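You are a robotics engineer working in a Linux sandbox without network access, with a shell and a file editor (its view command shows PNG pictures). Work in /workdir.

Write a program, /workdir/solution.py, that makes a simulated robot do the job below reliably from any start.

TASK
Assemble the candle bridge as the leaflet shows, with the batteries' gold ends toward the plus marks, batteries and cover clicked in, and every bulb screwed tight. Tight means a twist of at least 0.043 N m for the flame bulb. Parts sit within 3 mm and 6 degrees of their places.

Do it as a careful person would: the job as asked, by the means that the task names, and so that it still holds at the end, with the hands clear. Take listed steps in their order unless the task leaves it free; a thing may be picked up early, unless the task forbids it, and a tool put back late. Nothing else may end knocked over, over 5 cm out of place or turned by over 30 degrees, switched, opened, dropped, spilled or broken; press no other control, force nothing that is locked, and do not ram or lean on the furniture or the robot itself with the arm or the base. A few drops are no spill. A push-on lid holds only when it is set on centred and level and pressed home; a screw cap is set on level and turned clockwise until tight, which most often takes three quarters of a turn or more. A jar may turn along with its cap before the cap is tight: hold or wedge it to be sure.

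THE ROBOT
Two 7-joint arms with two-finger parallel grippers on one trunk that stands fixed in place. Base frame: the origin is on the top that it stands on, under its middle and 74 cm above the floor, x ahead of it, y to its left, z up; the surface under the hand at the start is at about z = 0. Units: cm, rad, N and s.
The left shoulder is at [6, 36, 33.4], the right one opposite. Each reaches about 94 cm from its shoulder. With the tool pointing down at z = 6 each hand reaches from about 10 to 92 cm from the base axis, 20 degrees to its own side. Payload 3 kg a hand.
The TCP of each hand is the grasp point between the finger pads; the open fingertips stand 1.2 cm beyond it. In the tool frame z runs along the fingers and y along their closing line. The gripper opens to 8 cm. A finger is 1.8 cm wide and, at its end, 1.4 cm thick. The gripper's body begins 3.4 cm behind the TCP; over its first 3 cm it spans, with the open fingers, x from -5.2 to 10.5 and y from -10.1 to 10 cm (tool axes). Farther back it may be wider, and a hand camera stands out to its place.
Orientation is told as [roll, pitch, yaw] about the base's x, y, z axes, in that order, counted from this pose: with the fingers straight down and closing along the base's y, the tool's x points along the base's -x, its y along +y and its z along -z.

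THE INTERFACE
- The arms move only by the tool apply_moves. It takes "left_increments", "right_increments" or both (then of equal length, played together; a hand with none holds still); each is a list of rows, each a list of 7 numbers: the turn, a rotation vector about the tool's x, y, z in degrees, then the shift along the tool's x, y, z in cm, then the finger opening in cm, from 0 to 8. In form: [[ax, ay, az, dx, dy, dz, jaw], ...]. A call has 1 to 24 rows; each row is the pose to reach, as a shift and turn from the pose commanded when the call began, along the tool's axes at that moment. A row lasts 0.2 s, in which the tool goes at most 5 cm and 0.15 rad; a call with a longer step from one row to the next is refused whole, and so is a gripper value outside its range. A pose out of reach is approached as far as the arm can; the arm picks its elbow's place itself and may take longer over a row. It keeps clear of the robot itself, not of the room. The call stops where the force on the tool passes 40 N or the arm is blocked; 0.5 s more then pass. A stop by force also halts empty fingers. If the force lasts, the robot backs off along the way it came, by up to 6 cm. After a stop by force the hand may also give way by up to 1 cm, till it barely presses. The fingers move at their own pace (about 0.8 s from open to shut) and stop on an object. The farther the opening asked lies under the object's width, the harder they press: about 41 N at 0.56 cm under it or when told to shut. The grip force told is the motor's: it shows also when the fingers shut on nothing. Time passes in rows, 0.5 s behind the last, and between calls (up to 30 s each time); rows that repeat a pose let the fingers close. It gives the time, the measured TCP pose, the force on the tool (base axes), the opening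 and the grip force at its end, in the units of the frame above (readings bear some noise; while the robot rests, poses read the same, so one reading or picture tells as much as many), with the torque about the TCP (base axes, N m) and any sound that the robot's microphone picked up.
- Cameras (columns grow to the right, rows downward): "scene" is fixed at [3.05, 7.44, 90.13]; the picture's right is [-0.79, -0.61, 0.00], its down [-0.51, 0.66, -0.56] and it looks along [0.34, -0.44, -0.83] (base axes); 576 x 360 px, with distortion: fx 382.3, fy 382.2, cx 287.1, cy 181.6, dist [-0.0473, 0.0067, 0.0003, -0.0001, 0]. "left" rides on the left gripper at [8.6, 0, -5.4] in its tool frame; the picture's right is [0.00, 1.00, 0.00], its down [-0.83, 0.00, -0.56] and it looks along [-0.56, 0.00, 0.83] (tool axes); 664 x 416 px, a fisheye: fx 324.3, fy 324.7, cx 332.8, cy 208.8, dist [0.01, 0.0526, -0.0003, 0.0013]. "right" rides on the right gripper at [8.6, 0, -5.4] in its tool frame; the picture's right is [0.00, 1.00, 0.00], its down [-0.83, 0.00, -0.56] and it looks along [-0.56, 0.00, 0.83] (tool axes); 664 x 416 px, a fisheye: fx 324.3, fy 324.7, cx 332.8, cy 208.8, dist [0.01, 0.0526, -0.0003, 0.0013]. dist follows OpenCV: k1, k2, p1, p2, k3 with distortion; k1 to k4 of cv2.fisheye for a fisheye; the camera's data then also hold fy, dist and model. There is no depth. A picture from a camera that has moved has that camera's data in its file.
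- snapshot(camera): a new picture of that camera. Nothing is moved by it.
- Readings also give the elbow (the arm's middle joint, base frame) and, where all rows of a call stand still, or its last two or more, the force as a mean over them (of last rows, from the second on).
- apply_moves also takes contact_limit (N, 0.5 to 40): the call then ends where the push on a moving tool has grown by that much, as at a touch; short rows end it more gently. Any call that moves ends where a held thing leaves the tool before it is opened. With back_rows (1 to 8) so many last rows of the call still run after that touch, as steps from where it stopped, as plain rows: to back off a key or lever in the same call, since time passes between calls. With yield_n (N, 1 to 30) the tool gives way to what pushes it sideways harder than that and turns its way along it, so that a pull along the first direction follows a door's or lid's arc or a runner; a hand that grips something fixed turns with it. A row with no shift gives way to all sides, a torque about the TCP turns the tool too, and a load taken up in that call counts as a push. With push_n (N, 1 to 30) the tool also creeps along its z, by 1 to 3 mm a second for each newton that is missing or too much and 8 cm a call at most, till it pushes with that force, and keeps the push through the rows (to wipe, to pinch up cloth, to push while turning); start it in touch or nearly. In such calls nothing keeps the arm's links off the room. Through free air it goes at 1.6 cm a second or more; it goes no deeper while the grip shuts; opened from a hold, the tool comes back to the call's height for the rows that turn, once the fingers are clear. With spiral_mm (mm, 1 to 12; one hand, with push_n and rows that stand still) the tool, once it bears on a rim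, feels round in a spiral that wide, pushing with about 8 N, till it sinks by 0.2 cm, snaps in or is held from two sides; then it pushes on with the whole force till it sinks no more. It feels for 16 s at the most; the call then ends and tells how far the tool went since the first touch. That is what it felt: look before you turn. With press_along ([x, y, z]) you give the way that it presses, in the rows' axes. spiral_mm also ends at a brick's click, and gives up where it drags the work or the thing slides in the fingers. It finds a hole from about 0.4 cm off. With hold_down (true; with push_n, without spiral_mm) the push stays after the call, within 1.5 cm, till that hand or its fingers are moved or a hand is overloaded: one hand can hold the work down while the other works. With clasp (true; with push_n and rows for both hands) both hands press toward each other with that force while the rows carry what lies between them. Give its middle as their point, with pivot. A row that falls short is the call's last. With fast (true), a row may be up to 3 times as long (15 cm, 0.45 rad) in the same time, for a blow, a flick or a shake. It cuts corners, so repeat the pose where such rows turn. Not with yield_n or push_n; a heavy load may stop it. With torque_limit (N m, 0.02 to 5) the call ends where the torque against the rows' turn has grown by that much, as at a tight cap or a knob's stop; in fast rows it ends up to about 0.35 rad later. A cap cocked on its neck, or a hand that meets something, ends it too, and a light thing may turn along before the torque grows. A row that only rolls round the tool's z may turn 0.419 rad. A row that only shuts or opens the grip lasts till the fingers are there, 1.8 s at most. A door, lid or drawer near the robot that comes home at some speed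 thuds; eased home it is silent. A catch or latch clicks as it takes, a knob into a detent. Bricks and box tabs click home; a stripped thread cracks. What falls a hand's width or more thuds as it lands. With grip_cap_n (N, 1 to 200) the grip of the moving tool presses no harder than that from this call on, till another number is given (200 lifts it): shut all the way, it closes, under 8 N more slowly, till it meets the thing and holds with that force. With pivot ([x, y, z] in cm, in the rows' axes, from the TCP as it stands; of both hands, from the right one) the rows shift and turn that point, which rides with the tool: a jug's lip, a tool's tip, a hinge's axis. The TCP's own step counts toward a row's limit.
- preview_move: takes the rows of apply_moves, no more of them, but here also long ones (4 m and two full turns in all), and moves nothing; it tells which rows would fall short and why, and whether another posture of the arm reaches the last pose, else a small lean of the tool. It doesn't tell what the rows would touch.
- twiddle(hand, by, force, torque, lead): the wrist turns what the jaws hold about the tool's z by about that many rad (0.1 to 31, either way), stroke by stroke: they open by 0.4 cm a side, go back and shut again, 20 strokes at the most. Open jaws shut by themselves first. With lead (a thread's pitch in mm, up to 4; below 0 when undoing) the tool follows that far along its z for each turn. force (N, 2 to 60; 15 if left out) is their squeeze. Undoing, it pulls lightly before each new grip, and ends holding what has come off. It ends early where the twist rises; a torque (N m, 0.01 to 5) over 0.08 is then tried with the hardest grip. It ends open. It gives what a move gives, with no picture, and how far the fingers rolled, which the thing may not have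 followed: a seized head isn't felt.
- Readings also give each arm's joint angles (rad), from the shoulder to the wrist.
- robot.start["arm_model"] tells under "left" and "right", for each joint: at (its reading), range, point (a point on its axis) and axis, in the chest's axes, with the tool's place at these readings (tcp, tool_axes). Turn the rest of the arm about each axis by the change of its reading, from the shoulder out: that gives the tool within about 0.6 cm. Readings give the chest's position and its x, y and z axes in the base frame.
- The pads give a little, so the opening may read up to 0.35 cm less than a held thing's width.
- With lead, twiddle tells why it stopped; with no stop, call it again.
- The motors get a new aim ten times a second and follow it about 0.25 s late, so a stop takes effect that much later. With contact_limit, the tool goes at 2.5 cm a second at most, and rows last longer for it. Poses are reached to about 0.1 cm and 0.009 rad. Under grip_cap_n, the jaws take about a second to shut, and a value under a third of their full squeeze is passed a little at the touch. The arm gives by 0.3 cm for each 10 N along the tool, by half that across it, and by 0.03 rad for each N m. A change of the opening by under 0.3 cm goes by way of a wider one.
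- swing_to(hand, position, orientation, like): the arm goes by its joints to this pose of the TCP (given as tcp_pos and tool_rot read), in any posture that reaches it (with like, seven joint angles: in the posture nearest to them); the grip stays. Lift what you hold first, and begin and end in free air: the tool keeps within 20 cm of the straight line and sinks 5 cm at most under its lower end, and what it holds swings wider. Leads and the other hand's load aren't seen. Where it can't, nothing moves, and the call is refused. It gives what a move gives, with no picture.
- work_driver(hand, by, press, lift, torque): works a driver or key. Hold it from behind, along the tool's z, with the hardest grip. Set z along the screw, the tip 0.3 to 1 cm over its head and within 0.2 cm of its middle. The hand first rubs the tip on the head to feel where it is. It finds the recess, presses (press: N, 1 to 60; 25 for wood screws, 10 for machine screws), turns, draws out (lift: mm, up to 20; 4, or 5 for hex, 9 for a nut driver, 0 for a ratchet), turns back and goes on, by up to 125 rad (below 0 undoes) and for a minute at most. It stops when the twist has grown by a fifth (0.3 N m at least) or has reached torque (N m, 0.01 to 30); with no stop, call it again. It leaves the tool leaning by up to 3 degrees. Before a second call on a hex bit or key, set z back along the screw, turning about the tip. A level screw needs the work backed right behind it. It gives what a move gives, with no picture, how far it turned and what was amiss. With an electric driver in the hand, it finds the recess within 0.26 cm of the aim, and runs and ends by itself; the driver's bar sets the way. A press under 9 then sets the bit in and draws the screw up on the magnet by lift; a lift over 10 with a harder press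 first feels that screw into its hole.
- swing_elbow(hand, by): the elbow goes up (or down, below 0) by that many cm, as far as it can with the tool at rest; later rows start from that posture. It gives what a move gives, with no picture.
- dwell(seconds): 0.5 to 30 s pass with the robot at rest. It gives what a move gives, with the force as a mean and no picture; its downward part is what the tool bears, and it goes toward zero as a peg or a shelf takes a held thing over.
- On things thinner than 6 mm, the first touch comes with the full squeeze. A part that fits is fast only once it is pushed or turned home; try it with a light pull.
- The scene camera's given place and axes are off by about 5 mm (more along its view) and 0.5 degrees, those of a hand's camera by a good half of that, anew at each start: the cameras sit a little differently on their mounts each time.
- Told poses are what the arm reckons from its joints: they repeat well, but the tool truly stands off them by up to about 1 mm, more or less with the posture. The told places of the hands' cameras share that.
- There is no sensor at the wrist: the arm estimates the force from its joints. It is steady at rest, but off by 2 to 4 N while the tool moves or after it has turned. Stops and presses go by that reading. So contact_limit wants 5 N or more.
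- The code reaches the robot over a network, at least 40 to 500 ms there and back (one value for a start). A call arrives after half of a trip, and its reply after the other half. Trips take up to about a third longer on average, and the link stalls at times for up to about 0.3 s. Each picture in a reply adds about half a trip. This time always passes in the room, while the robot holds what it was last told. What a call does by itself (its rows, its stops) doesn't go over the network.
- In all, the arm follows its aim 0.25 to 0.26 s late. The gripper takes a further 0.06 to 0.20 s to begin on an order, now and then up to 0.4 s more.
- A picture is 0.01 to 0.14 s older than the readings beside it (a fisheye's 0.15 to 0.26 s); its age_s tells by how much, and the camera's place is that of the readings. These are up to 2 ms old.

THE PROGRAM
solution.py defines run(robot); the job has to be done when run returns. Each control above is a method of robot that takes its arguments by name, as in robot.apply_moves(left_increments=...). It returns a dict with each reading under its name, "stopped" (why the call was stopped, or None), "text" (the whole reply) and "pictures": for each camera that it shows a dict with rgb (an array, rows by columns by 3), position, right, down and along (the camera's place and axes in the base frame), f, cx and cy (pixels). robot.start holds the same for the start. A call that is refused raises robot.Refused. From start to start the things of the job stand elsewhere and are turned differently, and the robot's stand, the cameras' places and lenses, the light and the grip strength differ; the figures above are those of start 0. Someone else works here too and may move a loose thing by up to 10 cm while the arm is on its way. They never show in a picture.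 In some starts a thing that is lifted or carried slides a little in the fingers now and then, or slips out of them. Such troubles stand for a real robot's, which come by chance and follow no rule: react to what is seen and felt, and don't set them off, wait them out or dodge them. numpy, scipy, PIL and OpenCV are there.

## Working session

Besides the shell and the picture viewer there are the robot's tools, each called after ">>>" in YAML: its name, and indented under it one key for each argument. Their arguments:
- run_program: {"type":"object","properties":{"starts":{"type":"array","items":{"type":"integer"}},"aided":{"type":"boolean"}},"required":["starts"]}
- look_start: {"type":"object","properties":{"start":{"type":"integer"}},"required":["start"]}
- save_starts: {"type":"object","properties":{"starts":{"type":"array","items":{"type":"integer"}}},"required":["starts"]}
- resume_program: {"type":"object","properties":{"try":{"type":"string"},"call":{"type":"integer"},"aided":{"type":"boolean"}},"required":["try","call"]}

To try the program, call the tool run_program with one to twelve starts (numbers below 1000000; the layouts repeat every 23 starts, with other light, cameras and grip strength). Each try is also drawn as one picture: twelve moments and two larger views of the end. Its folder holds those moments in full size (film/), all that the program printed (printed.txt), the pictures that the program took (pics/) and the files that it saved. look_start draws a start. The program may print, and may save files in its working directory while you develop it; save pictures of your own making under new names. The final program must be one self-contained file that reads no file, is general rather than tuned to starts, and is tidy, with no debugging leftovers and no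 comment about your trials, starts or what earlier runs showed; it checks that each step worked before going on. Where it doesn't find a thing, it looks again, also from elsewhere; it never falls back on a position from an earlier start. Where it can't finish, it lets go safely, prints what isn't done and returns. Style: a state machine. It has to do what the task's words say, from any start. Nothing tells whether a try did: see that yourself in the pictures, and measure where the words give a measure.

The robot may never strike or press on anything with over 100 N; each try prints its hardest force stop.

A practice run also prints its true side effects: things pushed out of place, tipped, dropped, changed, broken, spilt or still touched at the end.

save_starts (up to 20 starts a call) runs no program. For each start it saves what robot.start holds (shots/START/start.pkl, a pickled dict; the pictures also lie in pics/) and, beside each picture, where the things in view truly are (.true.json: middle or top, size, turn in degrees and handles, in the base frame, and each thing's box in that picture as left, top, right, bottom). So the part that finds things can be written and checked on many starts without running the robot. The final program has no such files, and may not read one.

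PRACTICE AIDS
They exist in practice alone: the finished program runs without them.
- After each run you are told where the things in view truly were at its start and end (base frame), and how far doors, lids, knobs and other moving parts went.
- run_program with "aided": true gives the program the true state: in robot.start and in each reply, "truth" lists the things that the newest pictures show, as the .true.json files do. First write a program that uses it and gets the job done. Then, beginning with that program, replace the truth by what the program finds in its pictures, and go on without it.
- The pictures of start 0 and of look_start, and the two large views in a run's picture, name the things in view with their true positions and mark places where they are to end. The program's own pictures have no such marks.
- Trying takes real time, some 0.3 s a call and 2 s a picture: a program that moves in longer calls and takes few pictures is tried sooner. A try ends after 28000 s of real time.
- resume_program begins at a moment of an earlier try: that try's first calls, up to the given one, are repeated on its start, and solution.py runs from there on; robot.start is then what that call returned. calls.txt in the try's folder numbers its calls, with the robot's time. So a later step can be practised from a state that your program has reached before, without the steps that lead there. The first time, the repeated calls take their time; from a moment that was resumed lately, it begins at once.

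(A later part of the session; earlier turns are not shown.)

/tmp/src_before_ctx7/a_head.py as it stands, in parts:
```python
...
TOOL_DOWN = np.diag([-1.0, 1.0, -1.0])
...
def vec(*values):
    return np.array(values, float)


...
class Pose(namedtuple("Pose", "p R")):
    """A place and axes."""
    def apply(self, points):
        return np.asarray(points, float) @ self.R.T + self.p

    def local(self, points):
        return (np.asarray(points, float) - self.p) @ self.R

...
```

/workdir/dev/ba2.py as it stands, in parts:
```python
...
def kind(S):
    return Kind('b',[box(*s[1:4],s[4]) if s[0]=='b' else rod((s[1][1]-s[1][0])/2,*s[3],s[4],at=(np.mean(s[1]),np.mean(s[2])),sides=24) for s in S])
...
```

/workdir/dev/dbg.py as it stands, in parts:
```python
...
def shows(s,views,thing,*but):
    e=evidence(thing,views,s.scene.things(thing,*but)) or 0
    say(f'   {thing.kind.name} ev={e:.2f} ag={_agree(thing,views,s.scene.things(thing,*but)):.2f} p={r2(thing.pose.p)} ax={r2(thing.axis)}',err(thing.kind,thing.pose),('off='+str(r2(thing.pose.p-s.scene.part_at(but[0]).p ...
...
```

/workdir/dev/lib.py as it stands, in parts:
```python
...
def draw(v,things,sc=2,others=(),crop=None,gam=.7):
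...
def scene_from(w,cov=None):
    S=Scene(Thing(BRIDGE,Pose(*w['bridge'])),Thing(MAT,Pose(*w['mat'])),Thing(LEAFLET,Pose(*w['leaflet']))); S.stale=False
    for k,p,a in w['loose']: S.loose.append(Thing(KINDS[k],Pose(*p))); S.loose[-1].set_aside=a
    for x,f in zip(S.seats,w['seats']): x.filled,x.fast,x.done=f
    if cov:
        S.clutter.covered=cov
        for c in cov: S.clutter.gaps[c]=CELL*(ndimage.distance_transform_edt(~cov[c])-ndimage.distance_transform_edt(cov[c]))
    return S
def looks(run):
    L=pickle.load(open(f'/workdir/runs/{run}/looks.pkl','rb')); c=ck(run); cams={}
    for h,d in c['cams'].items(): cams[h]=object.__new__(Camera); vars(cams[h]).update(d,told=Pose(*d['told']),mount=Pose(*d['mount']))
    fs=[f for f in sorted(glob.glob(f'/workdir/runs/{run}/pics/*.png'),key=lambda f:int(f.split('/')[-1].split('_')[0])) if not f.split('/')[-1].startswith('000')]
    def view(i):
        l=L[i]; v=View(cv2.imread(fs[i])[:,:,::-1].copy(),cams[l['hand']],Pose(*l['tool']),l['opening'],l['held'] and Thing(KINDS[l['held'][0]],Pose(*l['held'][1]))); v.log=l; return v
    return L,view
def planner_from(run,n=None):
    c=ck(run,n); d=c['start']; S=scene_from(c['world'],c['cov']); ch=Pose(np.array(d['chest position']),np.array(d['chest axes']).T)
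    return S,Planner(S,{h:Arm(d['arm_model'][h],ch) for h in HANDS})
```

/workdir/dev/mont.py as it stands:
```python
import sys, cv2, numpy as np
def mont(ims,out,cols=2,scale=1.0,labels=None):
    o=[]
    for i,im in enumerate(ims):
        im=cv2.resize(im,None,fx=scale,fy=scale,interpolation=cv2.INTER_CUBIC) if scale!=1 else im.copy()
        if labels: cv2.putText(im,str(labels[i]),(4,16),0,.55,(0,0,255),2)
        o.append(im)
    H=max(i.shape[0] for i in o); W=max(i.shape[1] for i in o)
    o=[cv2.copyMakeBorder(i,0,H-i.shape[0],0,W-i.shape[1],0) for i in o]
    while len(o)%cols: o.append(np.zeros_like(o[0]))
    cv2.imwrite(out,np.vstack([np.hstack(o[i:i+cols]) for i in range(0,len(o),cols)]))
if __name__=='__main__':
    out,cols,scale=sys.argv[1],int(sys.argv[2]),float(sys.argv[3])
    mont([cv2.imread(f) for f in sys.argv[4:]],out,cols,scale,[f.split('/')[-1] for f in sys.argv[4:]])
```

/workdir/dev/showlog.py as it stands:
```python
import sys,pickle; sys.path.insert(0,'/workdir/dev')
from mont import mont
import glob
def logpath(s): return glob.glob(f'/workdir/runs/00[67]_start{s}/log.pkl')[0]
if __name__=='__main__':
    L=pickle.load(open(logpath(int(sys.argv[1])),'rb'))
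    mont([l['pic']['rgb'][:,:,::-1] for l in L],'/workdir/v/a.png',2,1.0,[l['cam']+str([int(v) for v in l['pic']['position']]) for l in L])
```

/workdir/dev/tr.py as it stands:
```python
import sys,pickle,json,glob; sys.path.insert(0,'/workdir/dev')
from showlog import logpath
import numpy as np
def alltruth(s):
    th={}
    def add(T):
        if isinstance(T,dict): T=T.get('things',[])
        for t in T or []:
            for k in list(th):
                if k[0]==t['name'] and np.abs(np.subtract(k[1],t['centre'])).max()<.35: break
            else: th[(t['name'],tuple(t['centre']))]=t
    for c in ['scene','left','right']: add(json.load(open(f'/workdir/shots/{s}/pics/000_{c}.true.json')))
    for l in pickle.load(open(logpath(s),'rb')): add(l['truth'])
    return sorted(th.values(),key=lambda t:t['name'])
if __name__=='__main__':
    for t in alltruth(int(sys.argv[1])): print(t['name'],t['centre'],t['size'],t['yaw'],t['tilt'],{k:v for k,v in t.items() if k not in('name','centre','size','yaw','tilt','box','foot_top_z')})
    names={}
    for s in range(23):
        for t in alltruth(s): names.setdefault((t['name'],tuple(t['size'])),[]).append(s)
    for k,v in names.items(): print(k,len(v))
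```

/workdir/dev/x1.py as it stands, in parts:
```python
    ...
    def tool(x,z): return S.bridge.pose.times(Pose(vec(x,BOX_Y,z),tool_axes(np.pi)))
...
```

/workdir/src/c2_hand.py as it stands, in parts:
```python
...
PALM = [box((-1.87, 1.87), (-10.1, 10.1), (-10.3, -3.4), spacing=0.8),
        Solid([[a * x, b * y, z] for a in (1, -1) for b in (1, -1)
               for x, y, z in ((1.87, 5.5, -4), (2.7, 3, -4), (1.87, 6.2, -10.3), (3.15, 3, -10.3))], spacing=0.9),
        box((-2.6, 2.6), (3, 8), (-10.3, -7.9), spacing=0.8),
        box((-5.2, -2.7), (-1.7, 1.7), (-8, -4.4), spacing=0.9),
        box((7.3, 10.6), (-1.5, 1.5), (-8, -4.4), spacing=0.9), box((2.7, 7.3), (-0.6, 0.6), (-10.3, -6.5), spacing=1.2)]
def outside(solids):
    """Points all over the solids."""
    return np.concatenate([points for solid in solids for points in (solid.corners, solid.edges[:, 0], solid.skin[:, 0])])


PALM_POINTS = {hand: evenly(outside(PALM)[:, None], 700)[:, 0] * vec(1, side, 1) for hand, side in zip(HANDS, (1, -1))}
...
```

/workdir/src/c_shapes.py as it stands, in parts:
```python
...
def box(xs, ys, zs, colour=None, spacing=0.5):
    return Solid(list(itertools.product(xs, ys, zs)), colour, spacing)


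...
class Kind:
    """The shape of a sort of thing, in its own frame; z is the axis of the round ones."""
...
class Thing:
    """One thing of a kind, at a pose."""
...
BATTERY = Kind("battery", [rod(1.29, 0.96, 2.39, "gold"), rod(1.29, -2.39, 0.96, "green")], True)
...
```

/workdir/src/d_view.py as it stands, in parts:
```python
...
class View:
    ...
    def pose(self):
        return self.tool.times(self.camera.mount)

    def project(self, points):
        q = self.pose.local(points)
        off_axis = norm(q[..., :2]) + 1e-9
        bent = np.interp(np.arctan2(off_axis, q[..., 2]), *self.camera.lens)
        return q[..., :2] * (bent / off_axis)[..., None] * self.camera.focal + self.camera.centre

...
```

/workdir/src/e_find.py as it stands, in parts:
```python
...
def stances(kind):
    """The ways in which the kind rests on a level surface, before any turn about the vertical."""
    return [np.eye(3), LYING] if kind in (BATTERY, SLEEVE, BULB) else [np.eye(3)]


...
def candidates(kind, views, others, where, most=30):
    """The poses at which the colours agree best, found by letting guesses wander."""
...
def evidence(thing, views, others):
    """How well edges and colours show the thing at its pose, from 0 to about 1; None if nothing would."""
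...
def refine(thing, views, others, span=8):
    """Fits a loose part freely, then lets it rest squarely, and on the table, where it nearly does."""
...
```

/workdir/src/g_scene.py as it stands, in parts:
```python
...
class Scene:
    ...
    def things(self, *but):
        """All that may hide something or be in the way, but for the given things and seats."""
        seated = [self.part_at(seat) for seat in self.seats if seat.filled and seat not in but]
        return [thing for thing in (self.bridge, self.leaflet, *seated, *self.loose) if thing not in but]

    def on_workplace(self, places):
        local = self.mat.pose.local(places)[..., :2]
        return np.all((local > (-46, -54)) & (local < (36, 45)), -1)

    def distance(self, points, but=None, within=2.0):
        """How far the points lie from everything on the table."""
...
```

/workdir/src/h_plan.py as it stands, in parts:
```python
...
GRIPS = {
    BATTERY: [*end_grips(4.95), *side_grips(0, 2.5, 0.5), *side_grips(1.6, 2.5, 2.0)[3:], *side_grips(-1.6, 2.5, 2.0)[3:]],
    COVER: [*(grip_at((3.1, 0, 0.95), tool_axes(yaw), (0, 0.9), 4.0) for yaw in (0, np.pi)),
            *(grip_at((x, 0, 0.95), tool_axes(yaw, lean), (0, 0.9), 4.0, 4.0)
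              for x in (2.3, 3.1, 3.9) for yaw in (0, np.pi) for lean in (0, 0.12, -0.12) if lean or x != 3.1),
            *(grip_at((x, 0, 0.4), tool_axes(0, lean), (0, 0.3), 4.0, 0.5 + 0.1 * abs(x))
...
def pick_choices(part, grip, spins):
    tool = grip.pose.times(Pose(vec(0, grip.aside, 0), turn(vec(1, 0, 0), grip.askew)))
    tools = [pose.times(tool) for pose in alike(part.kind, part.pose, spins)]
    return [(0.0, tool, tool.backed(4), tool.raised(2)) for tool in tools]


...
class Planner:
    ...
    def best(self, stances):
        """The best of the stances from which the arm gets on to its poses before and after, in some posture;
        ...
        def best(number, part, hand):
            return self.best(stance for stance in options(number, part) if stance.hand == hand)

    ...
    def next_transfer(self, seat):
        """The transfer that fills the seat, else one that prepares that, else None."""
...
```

View /tmp/a.png

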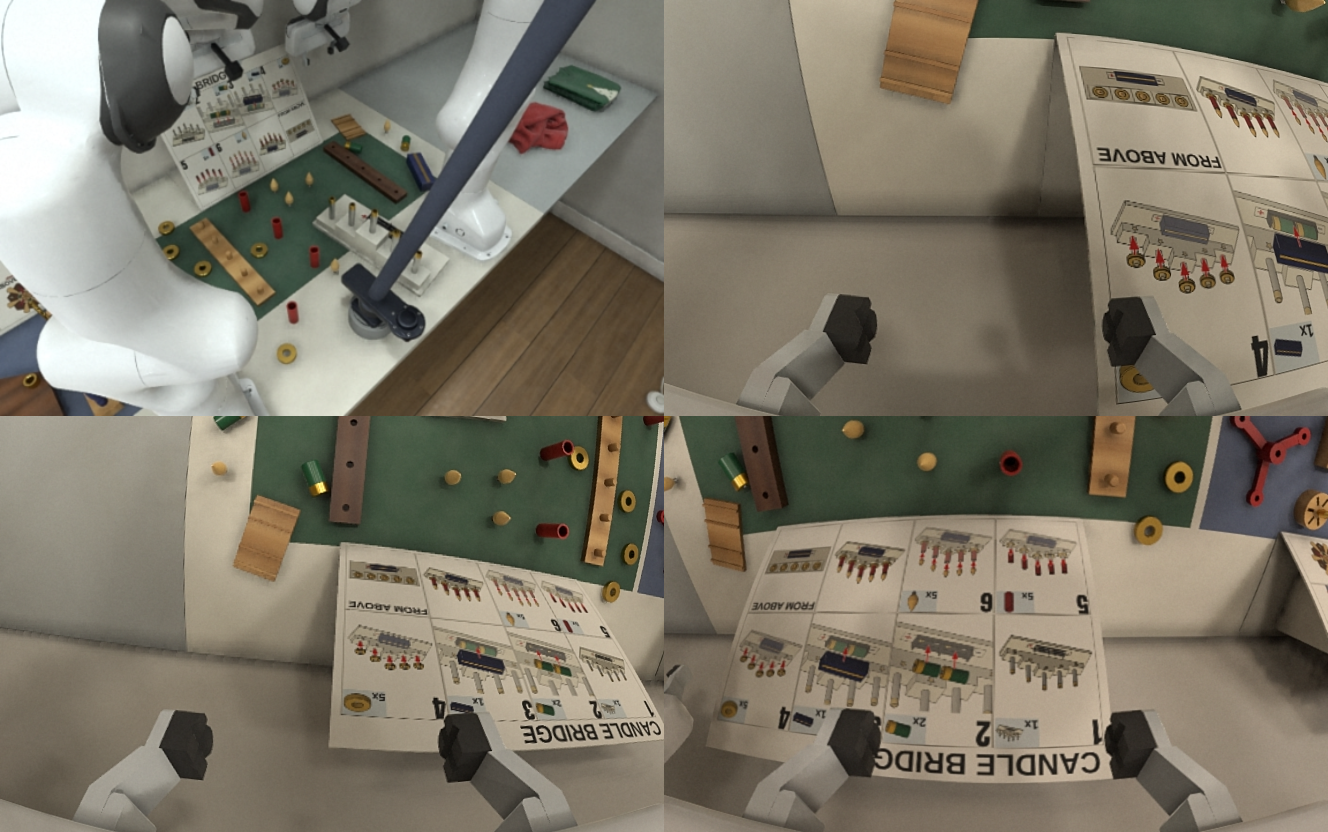

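```bash
cd /workdir && export OMP_NUM_THREADS=1 OPENBLAS_NUM_THREADS=1 && grep -n "cost=" runs/029_start121/dbg.txt | head -4; cat > /tmp/a.py <<'E'
exec(open('/workdir/dev/lib.py').read())
S,P=planner_from('029_start121',95)
R=Rotation.from_euler('xyz',[0.26,-0.02,0.11]).as_matrix()@TOOL_DOWN
for z in np.arange(11,4,-.7):
    t=Pose(vec(15.62,-15.3,z),R); pts=t.apply(PALM_POINTS['left']); d=S.distance(pts); print(round(z,1),d.min().round(2),PALM_POINTS['left'][d.argmin()].round(1),end=' | ')
from scipy.spatial import cKDTree
pts=PALM_POINTS['left']; T=cKDTree(pts)
g=np.array([[x,y,-3.4] for x in np.arange(-1.8,1.8,.1) for y in np.arange(-10,10,.1)]); print(T.query(g)[0].max(), (pts[:,2]>-3.5).sum())
al=outside(PALM); print(len(al),T.query(al)[0].max()); ins=np.min([s.distance(pts) for s in PALM],0); print((ins<-.05).sum())
E
python3 /tmp/a.py
```

```text
45:   right cost=4.4 battery at [32.2, -48.3, 1.3] grip=0 seat
117:   left cost=6.8 battery at [41.4, -35.3, 1.3] grip=46 seat
173:   left cost=1.6 battery at [41.8, -21.7, 1.3] grip=1 seat
227:   left cost=6.5 cover at [21.3, -41.8, 1.6] grip=61 seat
11.0 1.26 [-0.1  6.7 -3.4] | 10.3 0.72 [ 0.6  7.6 -3.4] | 9.6 0.14 [ 0.6  7.6 -3.4] | 8.9 0.07 [ 0.   8.5 -3.4] | 8.2 0.07 [ 0.   8.5 -3.4] | 7.5 0.07 [ 0.   8.5 -3.4] | 6.8 0.07 [ 0.   8.5 -3.4] | 6.1 0.07 [ 0.   8.5 -3.4] | 5.4 0.07 [ 0.   8.5 -3.4] | 4.7 0.07 [ 0.   8.5 -3.4] | 1.0991166711684601 76
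2059 0.6942325427382506
176
```

```bash
cd /workdir && export OMP_NUM_THREADS=1 OPENBLAS_NUM_THREADS=1 && cat > /tmp/a.py <<'E'
exec(open('/workdir/dev/lib.py').read())
L,view=looks('029_start120'); S=scene_from(L[-1]['world'])
p=vec(73.5,-67.6,1.3); ims=[]
for i in range(20,36):
    w=view(i); print(i,w.tool.p.round(0),w.project(p).round(0),w.shows(p[None])[0],w.shows(p[None],[S.leaflet])[0])
    if w.tool.p[0]>50 and w.tool.p[1]<-45: ims.append(draw(w,[],1))
cv2.imwrite('/tmp/a.png',np.hstack(ims[:2]))
E
python3 /tmp/a.py
```

```text
20 [ 57. -22.  40.] [ 65. 186.] True False
21 [ 57. -50.  40.] [254. 285.] True True
22 [ 57. -76.  40.] [439. 212.] True True
23 [ 35. -74.  42.] [496. 370.] True True
24 [ 35. -49.  42.] [323. 455.] False False
25 [ 35. -23.  42.] [ 52. 308.] True False
26 [57.  4. 40.] [116. 384.] False False
27 [35.  2. 42.] [211. 537.] False False
28 [52. 10. 40.] [109. 395.] False False
29 [30.  8. 42.] [211. 555.] False False
30 [ 52. -16.  40.] [ 34. 167.] True False
31 [ 52. -44.  40.] [221. 305.] True False
32 [ 52. -70.  40.] [423. 259.] True True
33 [ 30. -68.  42.] [482. 405.] False False
34 [ 30. -43.  42.] [273. 475.] False False
35 [ 30. -17.  42.] [ 17. 238.] True False
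```

View /tmp/a.png

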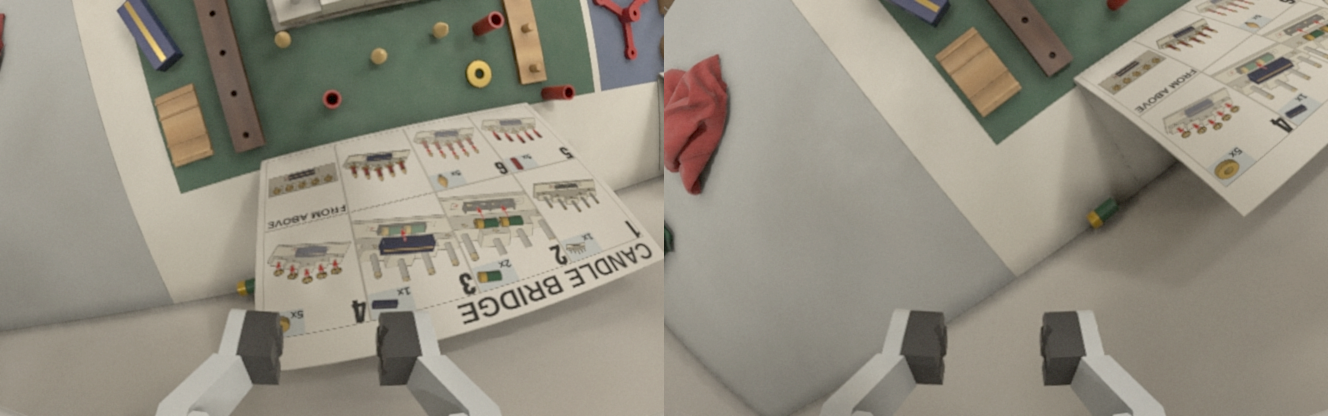

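```bash
cd /workdir && export OMP_NUM_THREADS=1 OPENBLAS_NUM_THREADS=1 && cat > /tmp/a.py <<'E'
exec(open('/workdir/dev/lib.py').read())
S,P=planner_from('029_start120')
for p in S.loose:
    if p.kind is BATTERY: b=p; print(p.pose.p,p.axis, S.mat.pose.local(p.pose.p))
for w in (36,36.6,37):
    S.keep_out[2]=Thing(Kind('s',[box((w,60),(-150,150),(0,150),spacing=90)]),S.mat.pose)
    r=[(i,P.best(P.stances(pick_choices(b,g,24),g.opening,b))) for i,g in enumerate(GRIPS[BATTERY])]
    print(w,[(i,round(s.cost,1)) for i,s in r if s])
E
python3 /tmp/a.py; cat src/a_head.py | sed -n 1,135p
```

```text
"""Assembles the candle bridge: batteries, cover, drip rings, sleeves and bulbs, in the leaflet's order.

All lengths are in cm and all places in the base frame, unless a name or a comment says otherwise.
"""
import contextlib
import enum
import functools
import itertools
from collections import namedtuple

import cv2
import numpy as np
from scipy import ndimage
from scipy.spatial import ConvexHull
from scipy.spatial.transform import Rotation

HANDS = ("left", "right")
UP = np.array([0.0, 0.0, 1.0])
TOOL_DOWN = np.diag([-1.0, 1.0, -1.0])


# ---------------------------------------------------------------- geometry

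def vec(*values):
    return np.array(values, float)


def dot(a, b):
    return np.einsum("...i,...i", a, b)


def norm(v):
    return np.sqrt(dot(v, v))


def cross(a, b):
    return a[..., [1, 2, 0]] * b[..., [2, 0, 1]] - a[..., [2, 0, 1]] * b[..., [1, 2, 0]]


def unit(v):
    return v / (norm(v)[..., None] + 1e-12)


def wrap(angle):
    return (angle + np.pi) % (2 * np.pi) - np.pi


def turn(axis, angle):
    """Rotation matrices about one unit axis, for one angle or an array of them."""
    k = cross(np.eye(3), axis)
    angle = np.asarray(angle, float)[..., None, None]
    return np.eye(3) + np.sin(angle) * k + (1 - np.cos(angle)) * (k @ k)


def from_rotvec(v):
    return Rotation.from_rotvec(v).as_matrix()


def to_rotvec(R):
    return Rotation.from_matrix(R).as_rotvec()


def tool_axes(yaw, pitch=0.0, roll=0.0):
    """The tool's axes; a pitch below zero leans the hand toward its camera's side."""
    return turn(UP, yaw) @ turn(vec(0, 1, 0), pitch) @ turn(vec(1, 0, 0), roll) @ TOOL_DOWN


class Pose(namedtuple("Pose", "p R")):
    """A place and axes."""

    def apply(self, points):
        return np.asarray(points, float) @ self.R.T + self.p

    def local(self, points):
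        return (np.asarray(points, float) - self.p) @ self.R

    def times(self, other):
        return Pose(self.apply(other.p), self.R @ other.R)

    def inverse(self):
        return Pose(-self.p @ self.R, self.R.T)

    def shifted(self, by):
        return Pose(self.p + by, self.R)

    def raised(self, by):
        return self.shifted(by * UP)

    def backed(self, by):
        return self.shifted(-by * self.R[:, 2])

    def rolled(self, by):
        return Pose(self.p, self.R @ turn(UP, by))

    def at_height(self, z):
        return self.raised(z - self.p[2])

    def nudged(self, step):
        """Shifted by step[:3] and turned about its own origin by step[3:], in the outer axes."""
        return Pose(self.p + step[:3], from_rotvec(step[3:]) @ self.R)

    def toward(self, other, share):
        return Pose(self.p + share * (other.p - self.p), self.R @ from_rotvec(share * to_rotvec(self.R.T @ other.R)))

    def gap(self, other):
        """Distance and angle to another pose."""
        return norm(other.p - self.p), norm(to_rotvec(self.R.T @ other.R))


def level_pose(x, y, z, yaw):
    return Pose(vec(x, y, z), turn(UP, yaw))


def line(poses, step=3.0):
    """Poses at short steps along the straight lines through the given ones, without the first."""
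    between = []
    for a, b in zip(poses, poses[1:]):
        distance, angle = a.gap(b)
        count = int(max(distance / step, angle / 0.135)) + 1
        between += [a.toward(b, (i + 1) / count) for i in range(count)]
    return between


def stacked(poses):
    return np.array([pose.p for pose in poses]), np.array([pose.R for pose in poses])


def from_bar(points, middle, half):
    """How far the points lie from a line that reaches from its middle by `half` either way."""
    offsets = points - middle
    return norm(offsets - np.clip(dot(offsets, half) / dot(half, half), -1, 1)[..., None] * half)


def heading(direction):
    return np.arctan2(direction[1], direction[0])Traceback (most recent call last):
  File "/tmp/a.py", line 7, in <module>
    r=[(i,P.best(P.stances(pick_choices(b,g,24),g.opening,b))) for i,g in enumerate(GRIPS[BATTERY])]
                                        ^
NameError: name 'b' is not defined
```

```bash
cd /workdir && export OMP_NUM_THREADS=1 OPENBLAS_NUM_THREADS=1 && cat > /tmp/a.py <<'E'
exec(open('/workdir/dev/lib.py').read())
L,view=looks('029_start120')
for i in (27,28,36,44,52,59): print(i,[(k,np.round(p[0],1)) for k,p,a in L[i]['world']['loose'] if k=='battery'])
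S=scene_from(L[-1]['world']); V=[view(i) for i in range(20,28)]
p=vec(73.5,-67.6,1.3)
print([v.shows(p[None],S.things())[0] for v in V],[ (t.kind.name,t.pose.p.round(1)) for t in S.things() if not V[2].shows(p[None],[t])[0]])
S.loose=[x for x in S.loose if x.kind is not BATTERY]
for t in candidates(BATTERY,V,S.things(),S.on_workplace,11):
    a=t.pose.p.copy(); refine(t,V,S.things(),5); print(a,t.pose.p,t.axis,evidence(t,V,S.things()),S.on_workplace(t.pose.p[None]))
E
python3 /tmp/a.py; grep -A12 "cost=" runs/029_start120/dbg.txt | tail -3 | cut -c1-100; ls runs/029_start120/ck*
```

```text
27 []
28 [('battery', array([ 73.5, -67.8,   1.3]))]
36 []
44 []
52 [('battery', array([ 73.5, -67.8,   1.3]))]
59 [('battery', array([ 73.5, -67.8,   1.3]))]
[np.False_, np.False_, np.False_, np.False_, np.False_, np.False_, np.False_, np.False_] [('battery', array([ 73.5, -67.8,   1.3]))]
[ 27.193 -33.972   2.935] [ 26.811 -33.839   2.373] [-0.002 -1.     0.   ] 0.44550991601204454 [ True]
[ 27.217 -35.438   2.449] [ 27.025 -34.725   2.39 ] [ 0. -0.  1.] 0.13839691319453523 [ True]
[ 73.204 -68.031   1.709] [ 73.499 -67.804   1.29 ] [ 0.044 -0.999  0.   ] 0.36434829221249787 [ True]
[ 44.273 -31.31    1.945] [ 44.154 -31.615   2.075] [-0.946  0.326  0.   ] 0.01761259269391986 [ True]
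[ 44.025 -41.711   1.694] [ 43.887 -41.758   1.29 ] [0.542 0.841 0.   ] 0.025532856624879356 [ True]
[34.115 -4.826  1.322] [33.938 -4.154  1.29 ] [-0.98 -0.2   0.  ] 0.02964017288281717 [ True]
[ 42.62  -40.139   2.129] [ 42.768 -40.343   1.29 ] [0.999 0.037 0.   ] 0.01482439173442608 [ True]
[ 49.866 -25.823   1.29 ] [ 50.237 -26.143   1.4  ] [-0.767  0.618 -0.172] 0.04898533590498416 [ True]
[ 47.941 -23.349   1.369] [ 48.646 -23.825   1.793] [ 0.296 -0.955  0.   ] 0.046137176838464536 [ True]
[ 62.788 -11.72    1.343] [ 63.708 -11.635   1.29 ] [0.994 0.105 0.   ] 0.00957043353383101 [ True]
[ 16.54  -14.631   1.29 ] [ 16.35  -15.045   1.29 ] [0.048 0.999 0.   ] 0.04127797411983473 [ True]
   battery ev=0.61 ag=0.76 p=[60.12, -74.95, 1.29] ax=[-0.94, 0.35, 0.0] err=[0.02, -0.15, -0.01] ti
 #95 apply* r t=190 p=[60.14, -74.95, 9.1] r=[-0.0, 0.0, 1.21] F=[-0.1, -0.1, -0.1] o=5.94 g=0.1  
 #97 snap 18 
runs/029_start120/ck107.pkl
runs/029_start120/ck135.pkl
runs/029_start120/ck162.pkl
runs/029_start120/ck189.pkl
runs/029_start120/ck216.pkl
runs/029_start120/ck243.pkl
runs/029_start120/ck30.pkl
runs/029_start120/ck43.pkl
runs/029_start120/ck85.pkl
```

```bash
cd /workdir && export OMP_NUM_THREADS=1 OPENBLAS_NUM_THREADS=1 && cat > /tmp/a.py <<'E'
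exec(open('/workdir/dev/lib.py').read())
S,P=planner_from('029_start120',243)
for p in S.loose:
    if p.kind is BATTERY: b=p; print(p.pose.p,p.axis, S.mat.pose.local(p.pose.p), S.leaflet.pose.p)
for w in (36,36.6,37):
    S.keep_out[2]=Thing(Kind('s',[box((w,60),(-150,150),(0,150),spacing=90)]),S.mat.pose)
    r=[(i,P.best(P.stances(pick_choices(b,g,24),g.opening,b))) for i,g in enumerate(GRIPS[BATTERY])]
    print(w,[(i,round(s.cost,1),s.pose.R[:,2].round(1).tolist()) for i,s in r if s])
t=P.next_transfer(S.seats[1]); print(t and (t.cost,t.seat))
E
python3 /tmp/a.py
```

```text
  File "/tmp/a.py", line 7, in <module>
    r=[(i,P.best(P.stances(pick_choices(b,g,24),g.opening,b))) for i,g in enumerate(GRIPS[BATTERY])]
                                        ^
NameError: name 'b' is not defined
```

```bash
cd /workdir && export OMP_NUM_THREADS=1 OPENBLAS_NUM_THREADS=1 && sed -i "s/243)/216)/" /tmp/a.py && python3 /tmp/a.py; for r in runs/029_*; do echo $r $(stat -c %y $r/pics/000_left.png | cut -c12-19) $(stat -c %y $r/dbg.txt | cut -c12-19); done; cat dev/ed.py
```

```text
[ 73.533 -67.769   1.29 ] [ 0.055 -0.998  0.   ] [ 35.765 -29.054   1.29 ] [ 54.809 -38.834   0.899]
36 []
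36.6 []
37 []
None
runs/029_start115 00:00:00 16:09:32
runs/029_start120 00:00:00 15:21:17
runs/029_start121 00:00:00 16:07:26
runs/029_start123 00:00:00 16:02:15
runs/029_start127 00:00:00 16:02:12
runs/029_start131 00:00:00 16:12:09
runs/029_start133 00:00:00 16:05:14
runs/029_start137 00:00:00 15:23:19
def sub(p,*pairs):
    p='/workdir/src/'+p; s=open(p).read()
    for a,b in pairs:
        assert s.count(a)==1,(p,s.count(a),a); s=s.replace(a,b)
    open(p,'w').write(s)
def between(p,a,b,new):
    p='/workdir/src/'+p; s=open(p).read(); i=s.index(a); j=s.index(b,i) if b else len(s)
    open(p,'w').write(s[:i]+new+s[j:])
```

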